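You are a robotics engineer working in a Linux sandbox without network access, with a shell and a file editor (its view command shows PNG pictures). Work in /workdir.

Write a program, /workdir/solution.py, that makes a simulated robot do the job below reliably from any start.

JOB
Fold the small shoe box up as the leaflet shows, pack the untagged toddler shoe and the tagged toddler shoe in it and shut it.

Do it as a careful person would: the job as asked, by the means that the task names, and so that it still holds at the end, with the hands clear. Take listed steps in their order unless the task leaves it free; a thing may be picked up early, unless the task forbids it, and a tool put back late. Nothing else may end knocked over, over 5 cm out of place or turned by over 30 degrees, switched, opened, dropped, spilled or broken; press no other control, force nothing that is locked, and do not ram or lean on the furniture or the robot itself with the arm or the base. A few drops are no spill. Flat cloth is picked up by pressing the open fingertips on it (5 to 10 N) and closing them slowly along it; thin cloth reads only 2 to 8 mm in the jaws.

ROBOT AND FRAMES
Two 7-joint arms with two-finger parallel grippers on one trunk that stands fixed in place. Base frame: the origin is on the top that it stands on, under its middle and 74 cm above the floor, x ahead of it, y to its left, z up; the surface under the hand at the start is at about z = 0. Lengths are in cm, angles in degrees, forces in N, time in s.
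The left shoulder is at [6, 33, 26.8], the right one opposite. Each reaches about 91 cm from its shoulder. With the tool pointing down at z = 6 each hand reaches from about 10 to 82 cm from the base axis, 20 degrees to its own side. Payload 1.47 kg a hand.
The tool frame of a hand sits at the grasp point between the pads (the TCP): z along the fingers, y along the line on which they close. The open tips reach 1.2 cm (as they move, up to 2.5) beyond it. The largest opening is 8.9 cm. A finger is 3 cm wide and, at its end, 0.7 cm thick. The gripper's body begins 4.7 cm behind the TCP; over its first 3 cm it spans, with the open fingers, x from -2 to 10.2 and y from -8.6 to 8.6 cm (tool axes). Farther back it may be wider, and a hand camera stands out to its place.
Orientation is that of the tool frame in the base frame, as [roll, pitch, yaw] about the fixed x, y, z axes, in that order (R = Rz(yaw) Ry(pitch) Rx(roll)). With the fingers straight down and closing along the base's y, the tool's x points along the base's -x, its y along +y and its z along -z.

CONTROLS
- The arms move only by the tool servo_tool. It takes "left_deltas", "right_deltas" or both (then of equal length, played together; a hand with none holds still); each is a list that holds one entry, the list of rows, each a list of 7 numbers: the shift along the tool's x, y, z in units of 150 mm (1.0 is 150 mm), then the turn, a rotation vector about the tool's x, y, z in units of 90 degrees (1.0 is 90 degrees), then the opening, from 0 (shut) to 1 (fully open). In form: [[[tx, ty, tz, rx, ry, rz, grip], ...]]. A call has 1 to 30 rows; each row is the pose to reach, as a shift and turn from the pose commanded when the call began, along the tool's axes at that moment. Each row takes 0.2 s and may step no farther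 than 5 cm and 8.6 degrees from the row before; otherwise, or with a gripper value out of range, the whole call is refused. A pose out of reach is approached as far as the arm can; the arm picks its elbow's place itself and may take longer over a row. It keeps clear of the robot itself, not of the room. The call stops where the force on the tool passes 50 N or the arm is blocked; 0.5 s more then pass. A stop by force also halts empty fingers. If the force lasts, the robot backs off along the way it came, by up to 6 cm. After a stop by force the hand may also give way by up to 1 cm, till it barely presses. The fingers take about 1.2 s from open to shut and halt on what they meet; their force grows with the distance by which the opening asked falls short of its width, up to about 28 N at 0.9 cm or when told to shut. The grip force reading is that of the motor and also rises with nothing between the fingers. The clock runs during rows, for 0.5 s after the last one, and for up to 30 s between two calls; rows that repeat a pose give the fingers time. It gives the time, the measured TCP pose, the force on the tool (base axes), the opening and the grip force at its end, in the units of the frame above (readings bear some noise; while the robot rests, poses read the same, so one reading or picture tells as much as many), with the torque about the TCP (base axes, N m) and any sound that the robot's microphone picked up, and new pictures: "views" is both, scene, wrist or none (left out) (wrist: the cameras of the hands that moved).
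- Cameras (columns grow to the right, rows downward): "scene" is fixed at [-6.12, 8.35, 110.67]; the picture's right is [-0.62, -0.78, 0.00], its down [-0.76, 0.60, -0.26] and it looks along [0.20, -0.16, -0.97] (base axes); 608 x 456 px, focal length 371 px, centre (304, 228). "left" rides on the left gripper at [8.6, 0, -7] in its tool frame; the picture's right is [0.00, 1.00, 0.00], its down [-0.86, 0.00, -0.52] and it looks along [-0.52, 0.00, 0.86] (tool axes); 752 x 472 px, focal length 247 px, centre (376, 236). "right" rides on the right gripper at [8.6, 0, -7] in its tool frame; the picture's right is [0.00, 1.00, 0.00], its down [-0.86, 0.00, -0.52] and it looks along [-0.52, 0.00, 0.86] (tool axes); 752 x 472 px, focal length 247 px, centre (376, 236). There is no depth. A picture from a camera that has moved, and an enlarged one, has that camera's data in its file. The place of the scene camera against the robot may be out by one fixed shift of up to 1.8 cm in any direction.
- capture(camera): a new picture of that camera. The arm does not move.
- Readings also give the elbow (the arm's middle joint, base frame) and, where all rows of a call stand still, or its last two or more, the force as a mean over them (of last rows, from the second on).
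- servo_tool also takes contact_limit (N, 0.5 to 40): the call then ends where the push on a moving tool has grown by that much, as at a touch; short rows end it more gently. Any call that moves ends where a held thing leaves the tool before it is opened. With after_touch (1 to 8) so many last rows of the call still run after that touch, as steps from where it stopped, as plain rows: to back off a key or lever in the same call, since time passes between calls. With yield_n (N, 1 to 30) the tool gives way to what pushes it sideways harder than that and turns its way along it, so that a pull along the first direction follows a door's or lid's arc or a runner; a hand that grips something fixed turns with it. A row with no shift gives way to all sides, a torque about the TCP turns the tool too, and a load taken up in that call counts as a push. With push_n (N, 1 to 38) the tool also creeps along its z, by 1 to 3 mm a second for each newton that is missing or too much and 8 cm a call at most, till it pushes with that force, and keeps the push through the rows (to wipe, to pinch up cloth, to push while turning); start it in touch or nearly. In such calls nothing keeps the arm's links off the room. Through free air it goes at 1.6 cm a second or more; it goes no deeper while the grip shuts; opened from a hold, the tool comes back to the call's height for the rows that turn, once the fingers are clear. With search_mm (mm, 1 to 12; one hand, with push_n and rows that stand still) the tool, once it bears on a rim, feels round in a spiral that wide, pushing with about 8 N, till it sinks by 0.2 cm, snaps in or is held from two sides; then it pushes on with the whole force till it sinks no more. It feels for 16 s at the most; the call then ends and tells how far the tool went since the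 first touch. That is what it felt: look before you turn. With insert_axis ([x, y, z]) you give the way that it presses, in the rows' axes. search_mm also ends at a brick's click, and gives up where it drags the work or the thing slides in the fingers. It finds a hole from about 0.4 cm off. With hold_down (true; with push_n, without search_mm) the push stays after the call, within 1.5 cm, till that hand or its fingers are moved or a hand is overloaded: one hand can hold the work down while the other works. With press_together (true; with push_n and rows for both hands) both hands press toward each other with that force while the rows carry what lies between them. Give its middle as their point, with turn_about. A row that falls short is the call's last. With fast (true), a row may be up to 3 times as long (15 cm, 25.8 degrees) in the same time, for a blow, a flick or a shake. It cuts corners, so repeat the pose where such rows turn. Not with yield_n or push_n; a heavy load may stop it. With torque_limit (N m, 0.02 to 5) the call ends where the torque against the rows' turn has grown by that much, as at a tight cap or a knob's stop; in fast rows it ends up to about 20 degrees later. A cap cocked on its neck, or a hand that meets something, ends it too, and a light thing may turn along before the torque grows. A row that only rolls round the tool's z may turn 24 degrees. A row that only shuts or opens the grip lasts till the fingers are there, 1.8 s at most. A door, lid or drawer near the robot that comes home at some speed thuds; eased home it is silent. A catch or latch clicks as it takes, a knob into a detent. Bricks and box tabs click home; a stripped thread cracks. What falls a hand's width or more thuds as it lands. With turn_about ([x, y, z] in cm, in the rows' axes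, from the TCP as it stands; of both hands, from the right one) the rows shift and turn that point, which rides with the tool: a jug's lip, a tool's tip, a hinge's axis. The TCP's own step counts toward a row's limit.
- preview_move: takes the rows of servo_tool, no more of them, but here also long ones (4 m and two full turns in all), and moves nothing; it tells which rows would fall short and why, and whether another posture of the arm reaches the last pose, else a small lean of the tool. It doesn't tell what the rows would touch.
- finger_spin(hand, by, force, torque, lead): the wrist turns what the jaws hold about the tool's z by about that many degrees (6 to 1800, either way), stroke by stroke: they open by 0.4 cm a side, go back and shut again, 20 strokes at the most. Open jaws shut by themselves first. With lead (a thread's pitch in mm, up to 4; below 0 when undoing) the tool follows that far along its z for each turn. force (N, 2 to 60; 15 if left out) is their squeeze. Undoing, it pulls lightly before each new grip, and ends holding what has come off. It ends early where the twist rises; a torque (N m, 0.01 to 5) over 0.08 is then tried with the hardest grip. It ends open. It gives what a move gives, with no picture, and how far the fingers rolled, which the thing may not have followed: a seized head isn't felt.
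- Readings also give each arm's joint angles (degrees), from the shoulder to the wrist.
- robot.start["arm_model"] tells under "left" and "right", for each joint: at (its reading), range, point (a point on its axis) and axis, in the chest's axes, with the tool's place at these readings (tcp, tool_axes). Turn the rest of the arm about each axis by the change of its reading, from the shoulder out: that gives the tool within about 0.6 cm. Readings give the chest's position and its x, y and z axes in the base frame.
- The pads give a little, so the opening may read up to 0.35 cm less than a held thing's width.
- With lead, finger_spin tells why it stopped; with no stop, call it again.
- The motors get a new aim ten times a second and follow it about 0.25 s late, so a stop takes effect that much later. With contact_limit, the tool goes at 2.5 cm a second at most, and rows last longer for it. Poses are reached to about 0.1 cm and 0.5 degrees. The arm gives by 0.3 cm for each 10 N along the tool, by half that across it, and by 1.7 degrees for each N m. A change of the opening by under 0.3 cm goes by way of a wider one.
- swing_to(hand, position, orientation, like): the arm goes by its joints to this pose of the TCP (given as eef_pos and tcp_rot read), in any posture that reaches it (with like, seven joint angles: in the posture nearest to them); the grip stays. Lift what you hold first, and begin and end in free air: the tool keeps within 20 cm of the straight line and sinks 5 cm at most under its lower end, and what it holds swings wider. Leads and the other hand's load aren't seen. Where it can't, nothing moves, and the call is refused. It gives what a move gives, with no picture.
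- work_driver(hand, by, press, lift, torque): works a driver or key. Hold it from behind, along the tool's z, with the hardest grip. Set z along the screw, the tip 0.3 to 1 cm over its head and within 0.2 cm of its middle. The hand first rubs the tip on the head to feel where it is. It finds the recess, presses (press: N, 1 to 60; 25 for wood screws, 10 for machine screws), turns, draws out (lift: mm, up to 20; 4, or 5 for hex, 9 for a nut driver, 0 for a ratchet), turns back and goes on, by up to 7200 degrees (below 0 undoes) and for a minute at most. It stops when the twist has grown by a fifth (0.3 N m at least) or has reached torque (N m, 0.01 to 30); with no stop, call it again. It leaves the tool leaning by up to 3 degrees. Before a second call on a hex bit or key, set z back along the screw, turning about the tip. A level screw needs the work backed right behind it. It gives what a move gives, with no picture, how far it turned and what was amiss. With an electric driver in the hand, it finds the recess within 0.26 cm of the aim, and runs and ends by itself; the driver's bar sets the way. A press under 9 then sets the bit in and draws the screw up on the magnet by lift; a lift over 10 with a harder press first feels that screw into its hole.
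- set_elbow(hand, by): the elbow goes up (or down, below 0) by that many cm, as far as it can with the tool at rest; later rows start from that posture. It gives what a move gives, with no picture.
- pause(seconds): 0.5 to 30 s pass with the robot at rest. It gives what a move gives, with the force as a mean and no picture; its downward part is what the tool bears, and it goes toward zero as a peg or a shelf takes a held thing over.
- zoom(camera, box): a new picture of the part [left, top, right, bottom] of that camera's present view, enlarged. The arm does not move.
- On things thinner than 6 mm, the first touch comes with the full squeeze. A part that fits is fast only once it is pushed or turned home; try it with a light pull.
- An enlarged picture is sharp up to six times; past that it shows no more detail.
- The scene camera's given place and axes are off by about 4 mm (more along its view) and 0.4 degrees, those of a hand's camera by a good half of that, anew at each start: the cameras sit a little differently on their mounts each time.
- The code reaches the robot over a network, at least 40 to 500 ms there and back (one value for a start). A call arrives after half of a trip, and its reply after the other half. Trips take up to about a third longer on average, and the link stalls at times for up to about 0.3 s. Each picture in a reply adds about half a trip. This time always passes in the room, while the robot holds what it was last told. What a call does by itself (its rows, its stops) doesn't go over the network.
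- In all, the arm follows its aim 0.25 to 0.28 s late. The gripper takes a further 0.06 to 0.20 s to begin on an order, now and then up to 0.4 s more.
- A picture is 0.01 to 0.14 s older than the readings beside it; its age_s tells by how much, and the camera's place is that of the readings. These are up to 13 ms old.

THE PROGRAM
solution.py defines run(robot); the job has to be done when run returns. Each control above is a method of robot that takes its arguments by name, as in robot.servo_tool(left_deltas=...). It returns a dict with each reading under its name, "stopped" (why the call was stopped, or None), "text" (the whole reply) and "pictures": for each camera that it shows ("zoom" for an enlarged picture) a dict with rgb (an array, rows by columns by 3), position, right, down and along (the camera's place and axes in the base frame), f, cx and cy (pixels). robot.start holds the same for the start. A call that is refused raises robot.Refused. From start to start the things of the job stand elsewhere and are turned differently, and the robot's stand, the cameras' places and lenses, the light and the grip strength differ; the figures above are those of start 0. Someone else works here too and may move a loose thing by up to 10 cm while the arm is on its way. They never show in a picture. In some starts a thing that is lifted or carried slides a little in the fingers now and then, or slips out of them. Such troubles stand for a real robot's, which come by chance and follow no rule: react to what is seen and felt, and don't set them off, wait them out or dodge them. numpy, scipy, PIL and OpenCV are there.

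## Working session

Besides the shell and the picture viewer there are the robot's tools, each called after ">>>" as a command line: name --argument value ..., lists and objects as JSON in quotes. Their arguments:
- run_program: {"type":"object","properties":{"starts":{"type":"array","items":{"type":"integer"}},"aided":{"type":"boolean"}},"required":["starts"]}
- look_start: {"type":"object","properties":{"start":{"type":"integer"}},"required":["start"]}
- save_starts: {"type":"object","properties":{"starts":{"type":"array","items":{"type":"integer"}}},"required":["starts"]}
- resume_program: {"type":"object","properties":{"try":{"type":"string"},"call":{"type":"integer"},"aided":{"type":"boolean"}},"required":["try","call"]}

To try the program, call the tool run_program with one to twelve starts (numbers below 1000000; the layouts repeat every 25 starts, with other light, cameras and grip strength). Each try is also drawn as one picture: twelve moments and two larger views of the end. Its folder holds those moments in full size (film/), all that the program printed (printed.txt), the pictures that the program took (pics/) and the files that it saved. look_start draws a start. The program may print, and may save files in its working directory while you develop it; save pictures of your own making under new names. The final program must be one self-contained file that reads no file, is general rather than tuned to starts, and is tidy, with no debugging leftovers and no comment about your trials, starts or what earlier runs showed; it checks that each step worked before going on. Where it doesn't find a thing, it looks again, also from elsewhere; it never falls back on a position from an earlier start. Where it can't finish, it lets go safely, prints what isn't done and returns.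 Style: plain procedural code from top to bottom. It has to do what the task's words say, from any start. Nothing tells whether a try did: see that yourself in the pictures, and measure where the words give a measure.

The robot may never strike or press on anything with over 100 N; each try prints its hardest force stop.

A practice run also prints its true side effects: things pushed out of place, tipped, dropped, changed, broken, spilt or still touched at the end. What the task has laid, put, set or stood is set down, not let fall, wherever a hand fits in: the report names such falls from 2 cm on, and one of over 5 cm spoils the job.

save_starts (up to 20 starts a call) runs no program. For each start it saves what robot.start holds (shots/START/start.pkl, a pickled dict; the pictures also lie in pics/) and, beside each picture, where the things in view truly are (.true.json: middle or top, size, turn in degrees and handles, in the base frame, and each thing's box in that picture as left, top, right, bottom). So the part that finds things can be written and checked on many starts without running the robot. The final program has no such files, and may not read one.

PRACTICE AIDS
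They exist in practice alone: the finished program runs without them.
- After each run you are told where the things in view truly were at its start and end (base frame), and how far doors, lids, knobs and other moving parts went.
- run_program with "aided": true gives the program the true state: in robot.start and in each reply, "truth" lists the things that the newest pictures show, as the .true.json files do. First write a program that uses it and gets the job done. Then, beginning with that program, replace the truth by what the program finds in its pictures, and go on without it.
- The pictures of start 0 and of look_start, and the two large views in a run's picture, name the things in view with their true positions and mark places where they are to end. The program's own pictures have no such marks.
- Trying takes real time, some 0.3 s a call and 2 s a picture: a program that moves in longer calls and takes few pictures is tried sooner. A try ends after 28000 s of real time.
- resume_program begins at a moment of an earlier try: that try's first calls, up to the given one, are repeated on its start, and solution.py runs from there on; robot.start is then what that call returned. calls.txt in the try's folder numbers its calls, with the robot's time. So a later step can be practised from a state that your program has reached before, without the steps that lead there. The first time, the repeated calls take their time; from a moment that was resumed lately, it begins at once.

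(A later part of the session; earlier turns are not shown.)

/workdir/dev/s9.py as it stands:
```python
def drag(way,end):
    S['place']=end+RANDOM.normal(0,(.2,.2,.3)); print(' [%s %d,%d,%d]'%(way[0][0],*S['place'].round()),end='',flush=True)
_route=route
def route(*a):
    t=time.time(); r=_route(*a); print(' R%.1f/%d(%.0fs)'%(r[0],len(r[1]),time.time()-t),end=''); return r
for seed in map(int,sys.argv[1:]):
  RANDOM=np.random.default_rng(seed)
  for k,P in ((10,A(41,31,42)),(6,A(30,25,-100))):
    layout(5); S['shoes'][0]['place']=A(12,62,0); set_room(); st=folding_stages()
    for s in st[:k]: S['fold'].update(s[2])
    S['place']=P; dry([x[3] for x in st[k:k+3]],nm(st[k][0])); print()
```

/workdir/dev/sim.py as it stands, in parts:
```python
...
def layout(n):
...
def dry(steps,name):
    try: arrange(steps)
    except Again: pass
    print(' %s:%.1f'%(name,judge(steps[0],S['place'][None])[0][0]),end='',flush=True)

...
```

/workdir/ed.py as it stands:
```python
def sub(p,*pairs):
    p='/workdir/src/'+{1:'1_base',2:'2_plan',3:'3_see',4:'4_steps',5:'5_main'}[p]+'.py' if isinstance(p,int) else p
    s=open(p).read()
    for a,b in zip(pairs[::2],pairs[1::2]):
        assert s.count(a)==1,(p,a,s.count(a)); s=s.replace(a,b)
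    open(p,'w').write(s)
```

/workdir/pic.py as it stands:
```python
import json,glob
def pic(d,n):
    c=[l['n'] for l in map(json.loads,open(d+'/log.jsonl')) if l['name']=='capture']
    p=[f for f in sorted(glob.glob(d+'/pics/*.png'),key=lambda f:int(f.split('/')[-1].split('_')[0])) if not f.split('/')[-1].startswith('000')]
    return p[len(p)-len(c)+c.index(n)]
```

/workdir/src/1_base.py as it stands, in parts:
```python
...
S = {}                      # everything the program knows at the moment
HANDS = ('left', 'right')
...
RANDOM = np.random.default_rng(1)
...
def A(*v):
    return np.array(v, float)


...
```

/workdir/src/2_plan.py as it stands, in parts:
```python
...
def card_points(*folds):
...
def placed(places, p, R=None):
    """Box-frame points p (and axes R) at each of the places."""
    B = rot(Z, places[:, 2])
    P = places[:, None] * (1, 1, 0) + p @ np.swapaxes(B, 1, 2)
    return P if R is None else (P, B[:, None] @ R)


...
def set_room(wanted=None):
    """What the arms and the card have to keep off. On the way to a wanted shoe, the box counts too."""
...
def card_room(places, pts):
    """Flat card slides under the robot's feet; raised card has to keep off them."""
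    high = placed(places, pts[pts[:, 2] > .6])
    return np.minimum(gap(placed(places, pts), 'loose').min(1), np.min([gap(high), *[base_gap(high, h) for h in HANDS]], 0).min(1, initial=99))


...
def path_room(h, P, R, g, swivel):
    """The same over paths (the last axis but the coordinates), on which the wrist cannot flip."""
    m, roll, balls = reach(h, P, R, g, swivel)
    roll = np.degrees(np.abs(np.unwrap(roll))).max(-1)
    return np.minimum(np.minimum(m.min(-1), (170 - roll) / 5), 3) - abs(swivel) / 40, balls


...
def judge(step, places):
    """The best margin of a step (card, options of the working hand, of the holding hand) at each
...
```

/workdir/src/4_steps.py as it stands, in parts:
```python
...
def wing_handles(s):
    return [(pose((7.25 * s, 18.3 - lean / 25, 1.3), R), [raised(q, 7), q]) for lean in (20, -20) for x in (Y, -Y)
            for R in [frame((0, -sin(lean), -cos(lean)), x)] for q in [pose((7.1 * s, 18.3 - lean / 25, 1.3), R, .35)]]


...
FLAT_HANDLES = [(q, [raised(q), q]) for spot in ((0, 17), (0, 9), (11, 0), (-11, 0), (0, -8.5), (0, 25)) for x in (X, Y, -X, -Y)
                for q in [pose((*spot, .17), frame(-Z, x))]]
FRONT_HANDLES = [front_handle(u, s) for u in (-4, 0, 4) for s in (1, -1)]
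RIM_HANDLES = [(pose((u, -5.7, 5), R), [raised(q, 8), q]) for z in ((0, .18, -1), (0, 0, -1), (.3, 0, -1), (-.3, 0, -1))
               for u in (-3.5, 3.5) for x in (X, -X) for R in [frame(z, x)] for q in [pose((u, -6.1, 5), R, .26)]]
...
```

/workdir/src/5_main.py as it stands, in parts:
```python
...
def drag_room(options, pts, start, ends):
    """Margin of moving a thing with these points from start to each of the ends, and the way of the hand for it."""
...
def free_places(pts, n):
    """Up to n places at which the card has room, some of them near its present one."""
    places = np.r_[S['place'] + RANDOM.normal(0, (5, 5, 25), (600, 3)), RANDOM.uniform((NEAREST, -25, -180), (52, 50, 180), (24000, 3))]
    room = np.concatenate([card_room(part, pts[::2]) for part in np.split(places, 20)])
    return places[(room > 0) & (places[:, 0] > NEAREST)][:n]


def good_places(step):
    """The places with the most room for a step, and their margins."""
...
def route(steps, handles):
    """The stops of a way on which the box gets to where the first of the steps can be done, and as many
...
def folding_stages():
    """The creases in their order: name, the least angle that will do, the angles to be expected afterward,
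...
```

```bash
cd /workdir; cat src/3_see.py
```

```text
# ---------------------------------------------------------------- pictures

def blur(image, sigma=1):
    return cv2.GaussianBlur(image.astype(np.float32), (0, 0), sigma)


def opened(mask, size):
    return cv2.morphologyEx(mask.astype(np.uint8), cv2.MORPH_OPEN, np.ones((size, size), np.uint8)) > 0


def blobs(mask, least):
    _, index, stats, _ = cv2.connectedComponentsWithStats(mask.astype(np.uint8), connectivity=4)
    return [index == k for k in np.argsort(-stats[:, 4]) if k and stats[k, 4] >= least]


def labelled(name, picture):
    """A picture's camera and its maps of card, table, shoe and tag, told apart by hue."""
    red, green, blue = np.log(blur(picture['rgb'][:415 if name in HANDS else None], .7) + 8).transpose(2, 0, 1)
    a, b = red - green, green - blue
    wood = (a > .03) & (a < .35) & (b > .15) & (b < .7) & (red > 4)
    a0, b0 = (np.median(a[wood]), np.median(b[wood])) if wood.mean() > .02 else (.15, .3)
    warm = (b > b0 * .45) & (a > a0 - .13) & (red > 3.2) & ((a > a0 - .03) | (b < b0 + .15))
    card = warm & (a > a0 + .24)
    maps = dict(card=card, table=warm & ~card, shade=red, blue=(a + b < a0 + b0 - .65) & (blue > 3.2))
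    return dict({k: blur(m) for k, m in maps.items()}, name=name, eye=A(*picture['position']), f=picture['f'],
                axes=A(picture['right'], picture['down'], picture['along']), centre=A(picture['cx'], picture['cy']) - .5)


def snap(name):
    return labelled(name, call('capture', camera=name)['pictures'][name])


def project(view, P, mounts=None):
    """Pixels of points, and the pixels per cm there. The mounts are the hand cameras' shifts and turns."""
    d = (P - view['eye']) @ view['axes'].T
    if view['name'] in HANDS:
        mount = (S['mounts'] if mounts is None else mounts).reshape(2, 6)[HANDS.index(view['name'])]
        d = d + mount[:3] + np.cross(np.radians(mount[3:]), d)
    scale = view['f'] / np.maximum(d[..., 2:], 1)
    return d[..., :2] * scale + view['centre'], scale


def read(image, pixels):
    i = np.rint(pixels).astype(int)
    k = np.clip(i, 0, np.subtract(image.shape[::-1], 1))
    return image[k[..., 1], k[..., 0]] * (i == k).all(-1)


def outline_samples():
    """Weights that turn the panels' corners into points along their edges and into the edges' directions."""
    corners = np.eye(sum(len(p[3]) for p in PANELS.values()))
    points, along, owner, first = [], [], [], 0
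    for k, (*_, outline) in enumerate(PANELS.values()):
        for i in range(len(outline)):
            j = (i + 1) % len(outline)
            length = np.linalg.norm(outline[j] - outline[i])
            n, way = int(length / .7) + 1, corners[first + j] - corners[first + i]
            points += [corners[first + i] + way * (m + .5) / n for m in range(n)]
            along += [way / length] * n
            owner += [k + 1] * n
        first += len(outline)
    return A(*points), A(*along), np.array(owner)


EDGES, ALONG, OWNER = outline_samples()


def corners_at(place, fold):
    return placed(place[None], np.concatenate([*panels(fold).values()]))[0]


def painted(view, corners, mounts=None):
    """Which panel each pixel would show (0 for none)."""
    P = EDGES @ corners
    pixels = project(view, P, mounts)[0]
    image = np.zeros(view['card'].shape, np.uint8)
    middles = {k: P[OWNER == k].mean(0) for k in range(1, len(PANELS) + 1)}
    for k in sorted(middles, key=lambda k: (middles[k][2] > .5, -np.linalg.norm(middles[k] - view['eye']))):
        cv2.fillPoly(image, [np.int32(pixels[OWNER == k] * 16)], k, shift=4)
    return image


def matches(view, corners, mounts, span):
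    """Seek the card's edges within span cm of the model's. Gives the samples found, their normals and their
    offsets in pixels, and how many samples of the silhouette the picture contradicts."""
    P, image = EDGES @ corners, painted(view, corners, mounts)
    pixels, scale = project(view, P, mounts)
    normal = unit(project(view, P + .1 * ALONG @ corners, mounts)[0] - pixels)[:, ::-1] * (1, -1)
    normal[read(image, pixels + 2 * normal) == OWNER] *= -1
    beyond = read(image, pixels + 3 * normal)
    k = np.flatnonzero((read(image, pixels - 2 * normal) == OWNER) & (beyond != OWNER) & ((beyond == 0) | (P[:, 2] > 1)))
    step = np.maximum(span * scale[k] / 12, .5)
    line = pixels[k, None] + (step * np.arange(-15, 16))[..., None] * normal[k, None]
    card, table, shade = (cv2.remap(view[m], np.float32(line), None, cv2.INTER_LINEAR) if len(k) else line[..., 0] for m in ('card', 'table', 'shade'))
    rim = beyond[k, None] == 0
    inner = card[:, 4:-2] * np.tanh(3 * np.abs(shade[:, 4:-2] - shade[:, 2:-4]))
    score = card[:, 2:-4] * np.where(rim, table[:, 4:-2], inner) * np.where(rim, card[:, :-6] * table[:, 6:], 1)
    best = np.argmax(score * (1 - np.linspace(-.6, .6, 25) ** 2), 1)
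    found = score[np.arange(len(k)), best] > .35
    wrong = rim[:, 0] & ((table[:, 3] > .7) | (card[:, -4] > .7))
    return k[found], normal[k[found]], ((best - 12) * step[:, 0])[found], rim[found, 0], wrong.sum()


def fit(views, place, fold, spans=(2, 1.5, 1, .7, .5, .5), calibrate=False):
    """Adjust the box's place, its bent creases and perhaps the cameras' mounts to the edges in the views."""
    names = [k for k in fold if fold[k] and k not in S['locked']]
    x = start = np.r_[place, [fold[k] for k in names], S['mounts']]
    n = 3 + len(names)
    prior = np.diag(np.r_[.5, .5, .05, [.04] * len(names), [1e6] * 12])
    if calibrate:
        prior[n:, n:] = S['mounts known']

    def corners_of(x):
        return corners_at(x[:3], {**fold, **dict(zip(names, x[3:n]))})
    for span in spans:
        trials = [x, *(x + .01 * np.eye(len(x))[:None if calibrate else n])]
        corners = [corners_of(t) for t in trials[:n + 1]]
        corners += corners[:1] * (len(trials) - n - 1)
        known, pull, right, wrong = prior.copy(), prior @ (start - x), 0, 0
        for view in views:
            k, normal, offset, rim, bad = matches(view, corners[0], x[n:], span)
            moved = A(*[dot(project(view, EDGES[k] @ c, t[n:])[0], normal)[:, 0] for c, t in zip(corners, trials)])
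            J = np.pad((moved[1:] - moved[0]).T / .01, ((0, 0), (0, len(x) + 1 - len(trials))))
            scale = project(view, EDGES[k] @ corners[0], x[n:])[1][:, 0]
            weight = np.where(rim, 1, .4) / (2 + (.2 * scale) ** 2) / (1 + (offset / (1 + .3 * span * scale)) ** 2) ** 2
            known, pull = known + J.T * weight @ J, pull + J.T * weight @ offset
            right, wrong = right + rim.sum(), wrong + bad
        x = x + np.linalg.solve(known, pull)
    spread = np.linalg.inv(known)
    return dict(place=x[:3], fold=dict(zip(names, x[3:n])), mounts=x[n:], known=np.linalg.inv(spread[n:, n:]), right=right, wrong=wrong,
                doubt=np.sqrt(np.diag(spread)[:3] @ (1, 1, .04)))


def misfit(views, place, fold):
    """How badly evenly shaded panels at this place and fold would paint the views."""
    corners, cost = corners_at(place, fold), 0
    for view in views:
        index, card, table, shade = (m[::2, ::2].ravel() for m in (painted(view, corners), view['card'], view['table'], view['shade']))
        level = np.bincount(index, card * shade) / (np.bincount(index, card) + 1e-6)
        cost += np.where(index > 0, table + card * np.minimum(np.abs(shade - level[index]), .6), card).sum()
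    return cost


def seen(views, P, *names):
    """For each of the named maps, the number of views in which each of the points falls on it."""
    pixels = [project(view, P)[0] for view in views]
    return [sum(read(view[name], at) for view, at in zip(views, pixels)) for name in names]


def find_box(views, fold):
    """The best fit of the box anywhere on the table."""
    card, table = seen(views, np.dstack([GRID, GRID[..., 0] * 0]), 'card', 'table')
    found = blobs(opened((card > table + .5) & (S['room'][..., 0] > -3), 4), 100)
    if not found:
        return None
    pts = card_points(fold)
    trials = np.stack(np.meshgrid(*[np.arange(-10, 11, 2.)] * 2, np.arange(-180, 180, 10.)), -1).reshape(-1, 3)
    trials[:, :2] += GRID[found[0]].mean(0) - placed(trials * Z, pts.mean(0)[None])[:, 0, :2]
    card, table = seen(views, placed(trials, pts[::2]), 'card', 'table')
    score, fits = (card - 2 * table).sum(1), []
    for _ in range(4):
        best = trials[np.argmax(score)]
        fits.append(fit(views, best, fold, (3, 2, 1.5, 1, .7, .5)))
        score[np.abs(wrap(trials[:, 2] - best[2])) < 25] = -np.inf
    return max(fits, key=lambda f: f['right'] - f['wrong'])


HALF_SHOE = A((-5.7, .4, 1), (-4.9, 1.6, .3), (-2.5, 2.3, .3), (4, 1.9, .1), (5.5, .9, .3), (5.4, 1, 1.4), (4, 1.9, 1.4), (-2.5, 2.3, 1.4),
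              (-5.1, 1, 2.2), (1.8, 1.1, 5), (4.2, 1.4, 4.6), (5.3, .4, 4.8))
COLLAR = [9, 10, 11, 21, 22, 23]


def shoe_points(place, roll=0):
    """The hull of a shoe that stands (or lies on its side, by roll), its heel toward the place's first axis."""
    P = np.r_[HALF_SHOE, HALF_SHOE * (1, -1, 1)] @ rot(X, roll).T
    return placed(place[None], P - (0, P[:, 1].min() + P[:, 1].max(), 0) * Y / 2 - P[:, 2].min() * Z)[0]


def inside(view, P, image):
    """The sum of an image over the outline of a convex body, in square cm."""
    pixels, scale = project(view, P)
    low, high = np.clip([pixels.min(0), pixels.max(0) + 2], 0, image.shape[::-1]).astype(int)
    if (high <= low).any() or scale.max() > 60:
        return 0.
    mask = np.zeros((high - low)[::-1], np.uint8)
    cv2.fillConvexPoly(mask, cv2.convexHull(np.int32((pixels - low) * 16)), 1, shift=4)
    return (image[low[1]:high[1], low[0]:high[0]] * mask).sum() / scale.mean() ** 2


def fit_shoe(views, xy):
    """The shoe near xy, or None: blue within its outline and not round it, orange at its collar."""
    def blue(P):
        return sum(inside(v, P, v['blue']) for v in views)
    views = [v for v in views if inside(v, shoe_points(A(*xy, 0)), v['blue']) > 2]
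    collars = [v['card'] * ~opened(v['card'] > .5, int(1.5 * project(v, A(*xy, 4))[1][0]) | 1) for v in views]
    gains = [.3 + .7 * v['blue'] - 1.3 * (v['table'] + v['card']) + c for v, c in zip(views, collars)]

    def loss(place, roll):
        P = shoe_points(place, roll)
        return -sum(inside(v, P, g) + inside(v, P[COLLAR], c) for v, g, c in zip(views, gains, collars)) * (.9 if roll else 1)

    def refined(place, roll):
        simplex = place + np.r_[[0 * Z], np.diag((1.2, 1.2, 10))]
        best = minimize(loss, place, (roll,), 'Nelder-Mead', options=dict(initial_simplex=simplex, xatol=.1, fatol=.1, maxfev=80))
        return best.fun, tuple(best.x), roll
    if not views:
        return None
    place = A(*refined(min((A(*xy, yaw) for yaw in range(0, 360, 20)), key=lambda p: loss(p, 0)), 0)[1])
    starts = sorted(((place + (0, 0, yaw), roll) for yaw in (0, 180) for roll in (95, -95)), key=lambda s: loss(*s))
    _, place, roll = min(refined(*s) for s in [(place, 0), (place + 180 * Z, 0), starts[0]])
    P = shoe_points(A(*place), roll)
    toe = P[[8, 20]].mean(0) * .7 + P[[9, 21]].mean(0) * .3
    within, wider = blue(P), blue(P * 1.5 - P.mean(0) / 2)
    crowded = any('lane' in shoe for shoe in S['shoes']) and norm(xy - S['place'][:2]) < 9
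    if within > 3.5 * len(views) and wider < (1.8 if crowded else 1.15) * within:
        return dict(place=A(*place), roll=roll, tag=np.median([seen([v], toe, 'shade') for v in views]))


def find_shoes(views, where):
    """The shoes that show among the cells where."""
    blue, table = seen(views, np.dstack([GRID, np.full(where.shape, 2.5)]), 'blue', 'table')
    score, shoes = (blur(blue - table / 4, 1.5) - blur(blue, 6)) * where, []
    while score.max() > .08 and len(shoes) < 2:
        xy = GRID[score == score.max()][0]
        shoe = fit_shoe(views, xy)
        if shoe and all(norm(shoe['place'][:2] - s['place'][:2]) > 3.5 for s in shoes):
            shoes.append(shoe)
            score[footprint(shoe) < 2] = 0
        score[disc(*xy, 5) < 0] = 0
    return shoes


def map_room(views):
    """Find the walls at the table's edges, the shoes, and what else stands on the table."""
    for view in views:
        view['floor'] = np.float32(sum(blobs(opened(view['card'] + view['table'] > .8, 7), 15000), 0 * view['card']))
    floor, blue = seen(views, np.dstack([GRID, 0 * GRID[..., 0]]), 'floor', 'blue')
    x, y = GRID.transpose(2, 0, 1)
    free = (floor > 0) & (x > 8)
    wide = opened(free, 7)
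    far, S['wall'] = x[wide].max(), y[wide].max() + 1
    S['table'] = (x > 2) & (x < far) & (y < S['wall']) & (y > y[wide].min())
    shoes = find_shoes(views, S['table'])
    solid = ~free & (x > 18) & (y < S['wall'] - 1) & (x < far - 1)
    for shoe in shoes:
        solid &= footprint(shoe) > 3
    solid = np.maximum.accumulate(sum(blobs(solid, 60), 0 * x) > 0)
    tall = np.maximum.accumulate(opened(solid & (cv2.dilate(blue, np.ones((5, 5))) < .5) & (x < far - 6), 4))
    S['fixed'] = field([(distances(solid), 16), (distances(tall), 27), (far - 1 - x, 200)])
    S['shoes'] = sorted(shoes, key=lambda shoe: shoe['tag'])
    set_room()


# ---------------------------------------------------------------- looking

def view_of(xy, height, earlier):
    """A picture from above a spot, taken from where the earlier ones were not."""
    aside = np.r_[np.zeros((24, 2)), RANDOM.normal(0, 9, (200, 2))]
    P = np.c_[xy + aside, height + RANDOM.uniform(0, 1, len(aside)) * norm(aside)[:, 0]]
    R = rot(Z, np.arange(len(P)) * 15.) @ frame(-Z, X)
    best = -np.inf, None, None, None
    for h in HANDS:
        m, roll, balls = reach(h, P, R, 1, 0)
        score = 3 * np.minimum(m, 2.5) - norm(aside)[:, 0] / 4 - norm(balls - body(h, joints(h))).mean((1, 2)) / 20 - 9 * (np.abs(roll) > 2.8)
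        for view in earlier:
            score -= np.maximum(4 - norm(P + R @ (8.6, 0, -7) - view['eye'])[:, 0] / 4, 0)
        k = np.argmax(score)
        if score[k] > best[0]:
            best = score[k], h, (P[k], R[k], 1), balls[k]
    _, h, goal, balls = best
    sight = balls.copy()
    sight[:WRIST, 2] -= height - 10
    park(other(h), A(balls, sight))
    transfer(h, goal)
    return snap(h)


def trusted(f):
    return f and f['wrong'] < .3 * f['right'] and f['doubt'] < .35


def look(expected=None, views=None):
    """Find the box's place and creases. The creases that are expected to have moved are sought at all angles."""
    views = views or [snap(h) for h in HANDS]
    before = {**dict.fromkeys(expected or (), 0), **S['fold']}
    after = {**before, **(expected or {})}
    for attempt in range(5):
        found = []
        for fold in (after, before)[:1 + bool(expected)]:
            f = fit(views, S['place'], fold)
            f = f if trusted(f) or not attempt else find_box(views, fold) or f
            found.append((misfit(views, f['place'], {**fold, **f['fold']}), f['place'], {**fold, **f['fold']}))
        _, place, fold = min(found, key=lambda f: f[0])
        for name in expected or ():
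            fold[name] = min([fold[name], *np.arange(-30 * (name == 'lid'), 136, 7.5)],
                             key=lambda a: misfit(views, place, {**fold, name: a}) + 3 * abs(a - fold[name]))
        unsure = expected and attempt < 2 and abs(misfit(views, place, before) - misfit(views, place, after)) < 150
        f = fit(views, place, fold, calibrate=not fold.get('back'))
        if trusted(f) and not unsure:
            S.update(place=f['place'], fold={**fold, **f['fold']})
            if not fold.get('back'):
                S.update({'mounts': f['mounts'], 'mounts known': f['known']})
            return
        middle = placed(S['place'][None], card_points(after).mean(0)[None])[0, 0, :2]
        views = views[-1:] + [view_of(middle if attempt < 3 else A(28, 8), 32 + 3 * attempt, views)]
    raise Stuck('the box cannot be made out')


def look_at_shoe(shoe, views):
    """Find a shoe in these views, or else from above where it was, or else anywhere on the table."""
    others = [lane_place(s['lane']) if 'lane' in s else s['place'] for s in S['shoes'] if s is not shoe]
    for xy, height, radius in [(None, 0, 14), (shoe['place'][:2], 24, 25), (shoe['place'][:2], 38, 200)] + [(A(25, y), 40, 200) for y in (10, -30, 40)]:
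        views = views if xy is None else [view_of(xy, height, views)]
        for found in find_shoes(views, S['table'] & (disc(*shoe['place'][:2], radius) < 0)) if views else ():
            if all(norm(found['place'][:2] - place[:2]) > 3 for place in others):
                shoe.update(place=found['place'], roll=found['roll'])
                return set_room()
    raise Stuck('a shoe cannot be found')


def survey():
    """Look over the table from high up, until the blank and both shoes are found."""
    S['wall'] = max(49, S['left'][0][1] + 8)
    S['fixed'] = field([(32 - GRID[..., 0], 27), (58 - GRID[..., 0], 200)])
    set_room()
    for h in HANDS:
        lift(h, max(38 - S[h][0][2], 0))
    views = []
    for k, (h, x, y, way) in enumerate((('left', 32, 30, X), ('right', 26, -10, -X), ('right', 33, -14, X), ('right', 30, -40, X), ('left', 33, 12, X),
                                        ('right', 30, 5, -X), ('left', 30, 40, -Y), ('right', 24, -35, Y), ('left', 40, 5, Y))):
        goal = A(x, y, 40), frame(-Z, way), 1
        m, _, balls = reach(h, *goal, 0)
        if m > 0:
            with suppress(Again):
                park(other(h), balls[None])
                transfer(h, goal)
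            views.append(snap(h))
        if k > 3:
            map_room(views)
            box = find_box(views, {})
            if trusted(box) and len(S['shoes']) == 2:
                S['place'] = box['place']
                return look(views=views)
    raise Stuck('the blank or a shoe cannot be found')
```

```bash
cd /workdir; cat off.sh; cat s3.py; cat s9.py; cat dev/z2.py; cat b.sh; cat /tmp/bash_jobs.1000/c58c009a992f/stdout | tail -20
```

```text
#!/bin/bash
cd /workdir; f=/tmp/o_$$.py; cat src/[1-5]_*.py dev/sim.py dev/$1 > $f; shift; OMP_NUM_THREADS=1 OPENBLAS_NUM_THREADS=1 python3 $f "$@"


import json, time, traceback, pickle
np.set_printoptions(precision=1, suppress=True, linewidth=250)
KEY = {'front wall': 'front', 'back wall': 'back', 'lid': 'lid', 'tuck flap': 'tuck'}
for _s, _n in ((1, 'right '), (-1, 'left ')):
    for _a, _b in (('front ear',) * 2, ('back ear',) * 2, ('lid wing', 'wing'), ('outer wall', 'outer'), ('wall top', 'top'), ('inner wall', 'inner')): KEY[_n + _a] = _b, _s
D = dict(n=0, T={}, shown={}, pics=0, drags=0, mishaps=[], fmax=0)
def nm(k): return k if isinstance(k, str) else ''.join(w[0] for w in k[0].split()) + '+-'[k[1] < 0]
def f1(v): return ','.join('%.1f' % x for x in v)
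def log(*a):
    with open('log.txt', 'a') as f: print('%d t%.0f' % (D['n'], S['reply']['t']), *a, file=f)
_call, _look, _drag, _arrange, _persist, _run, _shoe, _fit, _letgo, _survey, _transfer, _viewof = call, look, drag, arrange, persist, run, look_at_shoe, fit, let_go, survey, transfer, view_of
def call(name, **kw):
    D['n'] += 1
    try: r = _call(name, **kw)
    except S['robot'].Refused as e:
        D['n'] -= 1; log('REFUSED', name, str(e)[:120]); raise
    for o in r.get('truth', []) or []: D['T'][o['name'].replace('small shoe box ', '')] = dict(o, n=D['n'])
    if name == 'capture': D['pics'] += 1
    with open('log.jsonl', 'a') as f: f.write(json.dumps({'n': D['n'], 'name': name, 'kw': kw, 'r': {k: v for k, v in r.items() if k not in ('pictures',)}}, default=lambda o: np.asarray(o).tolist()) + '\n')
    if r.get('stopped'): log('  stop', name, kw.get('hand') or [k[:5] for k in kw if 'deltas' in k], r['stopped'][:110])
    if r.get('heard'): log('  heard', r['heard'][:80])
    return r
def true_place():
    T = {k: o for k, o in D['T'].items() if o['n'] >= D['T'].get('small shoe box', {'n': 0})['n'] - 1}
    if 'small shoe box' not in T: return None
    c = np.array(T['small shoe box']['centre'], float); num = 0
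    for k, q in (('tuck flap', 23.27j), ('lid', 12.17j), ('back wall', 5.7j), ('front wall', -5.7j), ('left outer wall', -8.05), ('right outer wall', 8.05), ('left wall top', -14.45), ('right wall top', 14.45)):
        if k in T and abs(T[k]['pivot'][2]) < .25: d = T[k]['pivot'] - c; num += complex(d[0], d[1]) * np.conj(q)
    return A(*c[:2], np.degrees(np.angle(num)) if num else T['small shoe box']['yaw'])
def err():
    p = true_place()
    return '' if p is None else 'err(%s)' % f1([*(S['place'] - p)[:2], wrap(S['place'][2] - p[2])])
def fit(views, *a, **k):
    D['f'] = f = _fit(views, *a, **k); return f
def quality(): return 'r%d w%d d%.2f' % (D['f']['right'], D['f']['wrong'], D['f']['doubt'])
def save():
    pickle.dump({k: v for k, v in S.items() if k not in ('robot', 'reply', 'room', 'loose', 'fixed')}, open('S%04d.pkl' % D['n'], 'wb'))
def look(expected=None, views=None):
    _look(expected, views)
    true = {KEY[k]: o['now'] for k, o in D['T'].items() if k in KEY}; out = []
    for k in PANELS:
        a, b = S['fold'].get(k, 0), true.get(k, S['fold'].get(k, 0)); old = D['shown'].get(k, (0, 0))
        if max(abs(a - old[0]), abs(b - old[1])) > 4: out.append('%s=%.0f' % (nm(k), a) + ('/%.0f' % b if true else '')); D['shown'][k] = a, b
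    log('look', f1(S['place']), err(), quality(), *out)
_approach = approach
def approach(way):
    p = S['place']; r = _approach(way); log('  hover', way[0][0], f1(D['f']['place'] - p), err(), quality()); return r
def view_of(*a):
    log('  view_of', f1(a[0]), a[1], quality() if 'f' in D else ''); return _viewof(*a)
def drag(way, end):
    D['drags'] += 1; log('drag', way[0][0], f1(way[1][0]), '->', f1(end)); _drag(way, end)
def arrange(steps):
    t = time.process_time(); how = _arrange(steps); log('arranged m%.1f' % judge(steps[0], S['place'][None])[0][0], [(w[0][0], w[3]) for w in how.values() if w], 'cpu%.0f' % (time.process_time() - t)); return how
def shoes_err():
    out = []
    for s, k in zip(S['shoes'], ('untagged toddler shoe', 'tagged toddler shoe')):
        o = D['T'].get(k); out.append('%s r%d' % (f1(s['place']), s['roll']) + (' err(%s)' % f1([*(s['place'][:2] - o['centre'][:2]), wrap(s['place'][2] - o['yaw'] + 90)]) if o else ''))
    return ' | '.join(out)
def look_at_shoe(shoe, views):
    _shoe(shoe, views); log('shoes', shoes_err())
def survey():
    _survey(); log('survey wall', S['wall'], shoes_err(), [round(float(s['tag']), 1) for s in S['shoes']], S['mounts'])
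    np.savez_compressed('fixed.npz', fixed=np.float16(S['fixed']))
def persist(what, action, *arguments):
    log('==', what); save()
    return _persist(what, action, *arguments)
for _name in ('make_fold', 'move_aside', 'pack', 'close'):
    def _wrap(action):
        def wrapped(*a):
            try: return action(*a)
            except Again as e:
                log('AGAIN', str(e)[:150], '>'.join(f.name for f in traceback.extract_tb(e.__traceback__)[1:])); D['mishaps'].append('%d:%s' % (D['n'], str(e)[:30])); raise
        return wrapped
    globals()[_name] = _wrap(globals()[_name])
def run(robot):
    try: _run(robot)
    except Exception:
        print(traceback.format_exc()[-700:])
    log('END'); print('calls', D['n'], 'pics', D['pics'], 'drags', D['drags'], 'cpu %.0f' % time.process_time(), D['mishaps'][:8])
#!/bin/bash
# ./b.sh        dev build with logger;  ./b.sh final   clean build;  ./b.sh rN.py  dev build + resume script
cd /workdir; cat src/[1-5]_*.py > solution.py
[ "$1" != final ] && cat dev/z2.py >> solution.py
[ -n "$1" ] && [ "$1" != final ] && cat dev/$1 >> solution.py
python3 -m py_compile solution.py && wc -l solution.py
Python 3.13.15
L 5 {l 16,46>11,61 L45}... front. fe+ fe-. be+ be- i-. i+. tuck.. w+... w-.. o+... o+:0.2@29,38,145. o-. o- pack. pack shut | drags 20 93s
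L 2 {l 17,43>17,62 L33}.. front. fe+ fe- be+. be- i- i+. tuck. w+.. w-. o+.. o+ o-. o- pack pack. shut | drags 13 72s
L 0 {l 8,19>27,38 L34} {r 21,-38>27,-40 L35}. front. fe+ fe- be+. be- i- i+. tuck w+ w-. o+. o+. o-. o-. pack pack shut | drags 9 88s
L 8 {l 18,14>32,38 L33} {r 21,-38>30,-45 L25}.. front. fe+ fe- be+ be-. i- i+. tuck w+ w- o+. o+ o-. o- pack pack. shut | drags 8 127s
maxrss MB 243
L 5 {l 16,46>14,62 L33}... front. fe+ fe-. be+ be- i-... i+. tuck w+:-0.0@36,21,3.... w- o+:-99.0@44,28,87 | drags 13 154s
L 2 {l 17,43>11,59 L33}.. front. fe+ fe- be+. be- i-. i+. tuck w+... w-. o+.. o+ o-. o-. pack pack shut | drags 14 74s
maxrss MB 216
L 5 {l 16,46>11,59 L15}....... front. fe+ fe-. be+ be- i-. i+. tuck... w+. w-.. o+..... o+. o- o- pack pack. shut | drags 24 98s
L 2 {l 17,43>11,60 L33}... front. fe+ fe- be+. be- i-. i+ tuck. w+. w-. o+... o+. o- o- pack pack. shut | drags 14 50s
L 6 {l 10,53>14,61 L18} {r 16,-16>13,-12 L15}... front. fe+ fe-. be+ be- i-. i+. tuck w+. w-. o+. o+ o-. o- pack pack. shut | drags 12 76s
L 3 {l 29,31>31,62 L0}.. front. fe+ fe- be+. be- i-. i+. tuck w+.. w-. o+. o+ o-. o- pack pack. shut | drags 12 103s
L 11 {l 17,48>14,59 L23}... front. fe+ fe- be+. be- i-. i+ tuck. w+ w-. o+.. o+. o-. o- pack. pack shut | drags 13 62s
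L 4 {l 26,32>12,56 L23} {r 19,-21>25,-20 L33}.. front. fe+ fe- be+. be- i- i+. tuck w+. w- o+:-99.0@42,10,30 | drags 6 148s
maxrss MB 222cat: s3.py: No such file or directory
cat: s9.py: No such file or directory
```

```bash
cd /workdir; cat dev/sim.py; cat dev/s3.py; cat dev/s9.py; cat dev/s8.py; ls runs | tail -30; nproc; free -m
```

```text
import glob,json,time,sys,pickle
np.set_printoptions(precision=1,suppress=True,linewidth=200)
def truth(n):
    T={}
    for f in glob.glob('/workdir/shots/%d/pics/*.true.json'%n):
        d=json.load(open(f)); d=d if isinstance(d,list) else [v for v in d.values() if isinstance(v,list)][0]
        for o in d: T[o['name']]=o
    return T
WALL={0:49,8:49,12:49,1:59,10:59,3:74,5:74,6:79,2:74,11:74}; FAR={3:59,5:59,6:59}
def layout(n):
    T=truth(n); wall=WALL.get(n,69); far=FAR.get(n,64); x,y=GRID.transpose(2,0,1)
    def rect(c,yaw,size): return np.maximum.accumulate((np.abs((GRID-c[:2])@rot(Z,yaw)[:2,:2])<=A(*size)/2+.3).all(-1))
    o=T.get('box leaflet',dict(centre=[50,-40],yaw=-97))
    tall=rect(o['centre'],o['yaw'],(42,19.3)); low=rect([far-9.3,wall-17],-90,(19,14.5))|((y<wall-120)&(x>18))
    S.clear(); S.update(wall=wall,fold={},locked={},load=None,model=pickle.load(open('/workdir/shots/%d/start.pkl'%n,'rb'))['arm_model'],table=(x>2)&(x<far)&(y<wall)&(y>wall-120),
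      fixed=field([(distances(low),16),(distances(tall),27),(far-1-x,200)]),
      shoes=[dict(place=A(*T[k]['centre'][:2],T[k]['yaw']-90),roll=0) for k in ('untagged toddler shoe','tagged toddler shoe')])
    b=T['small shoe box']; S['place']=A(*b['centre'][:2],b['yaw']); set_room()
def park(*a): pass
def drag(way,end):
    path=legs(S['place'],end[None])[0]; S['place']=end if way[2][0][2] else path[0]+(path[-1]-path[0])*(.8,.8,.6); print(" [%s %d,%d,%d]"%(way[0][0],*S["place"].round()),end='',flush=True); S['drags']=S.get('drags',0)+1
def nm(k): return k if isinstance(k,str) else ''.join(w[0] for w in k[0].split())+'+-'[k[1]<0]
def dry(steps,name):
    try: arrange(steps)
    except Again: pass
    print(' %s:%.1f'%(name,judge(steps[0],S['place'][None])[0][0]),end='',flush=True)

sys.path.insert(0,'/workdir')
from pic import pic
from PIL import Image
def rundir(s): return sorted(glob.glob('/workdir/runs/*'+s))[-1]
def calls(d): return [json.loads(l) for l in open(d+'/log.jsonl')]
def restore(d,n):
    f=max(x for x in glob.glob(d+'/S*.pkl') if int(x[-8:-4])<=max(n,min(int(y[-8:-4]) for y in glob.glob(d+'/S*.pkl'))))
    S.clear(); S.update(locked={}); S.update(pickle.load(open(f,'rb'))); S['fixed']=np.float32(np.load(d+'/fixed.npz')['fixed']); set_room()
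def view_at(d,n):
    f=pic(d,n); j=json.load(open(f[:-3]+'json')); j['rgb']=np.array(Image.open(f).convert('RGB')); return labelled(f.split('_')[-1][:-4],j)
def aside(shoe):
    for _ in range(4):
        set_room(shoe); r=better_spot(shoe); set_room()
        if not r: return
        print(' {%s %d,%d>%d,%d L%d}'%(r[1][0][0],*shoe['place'][:2].round(),*r[0][:2].round(),np.degrees(np.arccos(-r[1][1][1][2,2]))),end=''); shoe['place']=r[0]; set_room()
def drag(way,end):
    path=legs(S['place'],end[None])[0]; S['place']=end+RANDOM.normal(0,(.2,.2,.3)) if way[2][0][2] else path[0]+(path[-1]-path[0])*.7; print('.',end='',flush=True); S['drags']=S.get('drags',0)+1
def dry(steps,name):
    try: arrange(steps)
    except Again: pass
    m=judge(steps[0],S['place'][None])[0][0]
    print(' %s'%name+(':%.1f@%d,%d,%d'%(m,*S['place']) if m<.3 else ''),end='',flush=True)
    if m<-1.5: raise Stuck
RANDOM=np.random.default_rng(int(sys.argv[1]))
for n in map(int,sys.argv[2:]):
  with suppress(Stuck):
    layout(n); st=folding_stages(); t=time.time(); S['centre']=work_centre(st[1][3]); print('L',n,end='')
    for shoe in S['shoes']: aside(shoe)
    for k,s in enumerate(st):
        dry([x[3] for x in st[k:k+3]],nm(s[0])); S['fold'].update(s[2])
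    for k,shoe in enumerate(S['shoes']):
        aside(shoe)
        dry([packing_step(shoe,not k),*[packing_step(s,False) for s in S['shoes'][k+1:]],closing_step()],'pack'); shoe['lane']=3-5*k; set_room()
    dry([closing_step()],'shut')
  print(' | drags',S.get('drags'),'%.0fs'%(time.time()-t))
import resource; print('maxrss MB',resource.getrusage(resource.RUSAGE_SELF).ru_maxrss//1024)
def drag(way,end):
    S['place']=end+RANDOM.normal(0,(.2,.2,.3)); print(' [%s %d,%d,%d]'%(way[0][0],*S['place'].round()),end='',flush=True)
_route=route
def route(*a):
    t=time.time(); r=_route(*a); print(' R%.1f/%d(%.0fs)'%(r[0],len(r[1]),time.time()-t),end=''); return r
for seed in map(int,sys.argv[1:]):
  RANDOM=np.random.default_rng(seed)
  for k,P in ((10,A(41,31,42)),(6,A(30,25,-100))):
    layout(5); S['shoes'][0]['place']=A(12,62,0); set_room(); st=folding_stages()
    for s in st[:k]: S['fold'].update(s[2])
    S['place']=P; dry([x[3] for x in st[k:k+3]],nm(st[k][0])); print()
def optA(s):
    def pp(a,R,clear=0): return pose(A(7.75 * s, 5.7, .09) + rot(X, a) @ A(1.5 * clear * s, 5.7 + clear, 2), R, 0, A(1.5, 0, TIP))
    return [(R, [raised(pp(0, R, 1.5), 7), *[pp(a, R) for a in (0, 45, 90, 112)]]) for out, front in ((8, 0), (0, 15)) for R in [frame((-s * sin(out), sin(front), -1), -Y)]]
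def optB(s,out,front,yaw=0):
    R=rot(Z,yaw*s)@frame((-s*np.tan(np.radians(out)),np.tan(np.radians(front)),-1),s*X)
    return [(R, [raised(prop_pose(s, 0, R, 1.2), 7), *[prop_pose(s, a, R) for a in (0, 45, 90, 102)]])]
for n in map(int,sys.argv[1:]):
    layout(n); S['shoes'][0]['place']=A(12,62,0); set_room(); st=folding_stages()
    for s in st[:8]: S['fold'].update(s[2])
    for s,name,aid in ((1,'A',optA(-1)),(1,'B-10',optB(-1,22,-10)),(1,'B+8',optB(-1,22,8)),(-1,'B',optB(1,22,0)),(-1,'A',optA(1))):
        G={**S['fold'],('outer',s):40,('inner',s):43}
        step=card_points(*[{**G,'back':b} for b in (0,15,45,90)]),first_roll_options(s),aid
        P=np.stack(np.meshgrid(np.arange(12,52,2.),np.arange(-6,52,2.),np.arange(-180,180,7.5)),-1).reshape(-1,3)
        P=P[np.concatenate([card_room(p,step[0][::2]) for p in np.array_split(P,30)])>-1]
        m=np.concatenate([judge(step,p)[0] for p in np.array_split(P,6)])
        out=[]
        for lo in range(-180,180,30):
            j=np.flatnonzero((P[:,2]>=lo)&(P[:,2]<lo+30))
            if len(j) and m[j].max()>-.5: b=j[np.argmax(m[j])]; out.append('%s:%.1f(%d)'%(P[b].astype(int),m[b],(m[j]>.3).sum()))
        print(n,s,name,*out)
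050_start10
051_start10
052_start10
053_start10
054_start10
055_start10
056_start0
056_start1
056_start3
056_start5
056_start6
056_start8
057_start1
057_start10
057_start12
057_start7
057_start8
057_start9
058_start12
059_start12
060_start0
060_start10
060_start11
060_start2
060_start3
060_start4
060_start5
060_start6
060_start7
060_start8
2
               total        used        free      shared  buff/cache   available
Mem:            3984         289        3774          13          89        3694
Swap:              0           0           0
```

```bash
cd /workdir; cat > dev/s10.py <<'E'
for n,P in ((4,A(42,10,30)),(5,A(44,28,87))):
    layout(n); S['shoes'][0]['place']=A(12,56,0); S['shoes'][1]['place']=A(25,-20,0) if n==4 else S['shoes'][1]['place']; set_room(); st=folding_stages()
    for s in st[:10]: S['fold'].update(s[2])
    S['place']=P; pts=card_points(S['fold'])
    print(n,'card',card_room(P[None],pts), 'judge w-',judge(st[9][3],P[None])[0])
    for name,H in (('front',FRONT_HANDLES),('wing',wing_handles(1)+wing_handles(-1))):
        print(name,[ '%.1f'%max(path_room(h,*placed(P[None],A(keys[0][0],q[0]),A(keys[0][1],q[1])),keys[0][2],sw)[0][0] for h in HANDS for sw in (0,-30,30)) for q,keys in H])
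        free=free_places(pts,900)
        m=drag_room(H,pts,P,free)[0]; print('   reach',(m>0).sum(),(m>-1).sum(),m.max())
    t=time.time(); g,m=good_places(st[10][3]); print('goals',len(g),m.max(),time.time()-t, g[:5])
    t=time.time(); r=route([x[3] for x in st[10:13]],FRONT_HANDLES); print(r,time.time()-t)
E
./off.sh s10.py
```

```text
4 card [1.7] judge w- [1.1]
front ['-4.7', '-4.7', '-3.5', '-3.5', '-2.5', '-2.5']
   reach 0 0 -99.0
wing ['3.0', '3.0', '3.0', '3.0', '-2.2', '-2.2', '3.0', '3.0']
   reach 367 604 0.7
goals 250 2.0 0.9231324195861816 [[ 33.3  16.5   4.2]
 [ 33.3  21.7  -5.8]
 [ 33.9  20.2 -10. ]
 [ 33.8  36.  -93.5]
 [ 32.6  24.8  10.7]]
(np.float64(-98.5), []) 7.009267807006836
5 card [0.5] judge w- [0.7]
front ['-2.0', '-2.0', '-2.0', '-2.0', '-2.0', '-2.0']
   reach 0 0 -99.0
wing ['-7.5', '-7.5', '2.2', '3.0', '-3.8', '-3.8', '2.8', '3.0']
   reach 97 311 0.6555169379386427
goals 250 2.0 1.2898123264312744 [[32.7 22.1  6.1]
 [32.8 27.2 20.9]
 [31.3 25.7 16.2]
 [32.4 26.8  7.3]
 [29.1 22.5 28.9]]
(np.float64(-98.5), []) 10.535526990890503
```

```bash
cd /workdir; python3 - <<'E'
from ed import sub
sub(5,'''def arrange(steps):
    """The ways of the two hands for the first of the steps, after moving the box if there is no room."""
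    handles = RIM_HANDLES if any(map(in_box, S['shoes'])) else FRONT_HANDLES if S['fold'].get('front', 0) > 55 else FLAT_HANDLES
''','''def box_handles():
    """The grips by which the box can be moved as it is now."""
    fold = S['fold']
    if any(map(in_box, S['shoes'])):
        return RIM_HANDLES
    if fold.get('front', 0) < 55:
        return FLAT_HANDLES
    return FRONT_HANDLES + [way for s in (1, -1) if fold.get(('wing', s), 0) > 78 and fold.get('back', 0) < 10 for way in wing_handles(s)]


def arrange(steps):
    """The ways of the two hands for the first of the steps, after moving the box if there is no room."""
    handles = box_handles()
''')
E
cat > dev/s10.py <<'E'
def drag(way,end):
    S['place']=end+RANDOM.normal(0,(.2,.2,.3)); print(' [%s %s %d,%d,%d]'%(way[0][0],way[1][0],*S['place'].round()),end='',flush=True)
for n,P in ((4,A(42,10,30)),(5,A(44,28,87))):
    layout(n); S['shoes'][0]['place']=A(12,56,0); S['shoes'][1]['place']=A(25,-20,0) if n==4 else S['shoes'][1]['place']; set_room(); st=folding_stages()
    for s in st[:10]: S['fold'].update(s[2])
    S['place']=P; t=time.time()
    dry([x[3] for x in st[10:13]],'o+'); print(time.time()-t)
E
./off.sh s10.py; ./b.sh
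```

```text
 [l [ 7.2 18.3  3.6] 38,15,8] o+:1.52.604360818862915
 [l [ 7.2 18.3  3.6] 32,32,27] [l [-4.  -5.7  5.7] 34,31,39] o+:3.09.480404138565063
1718 solution.py
```

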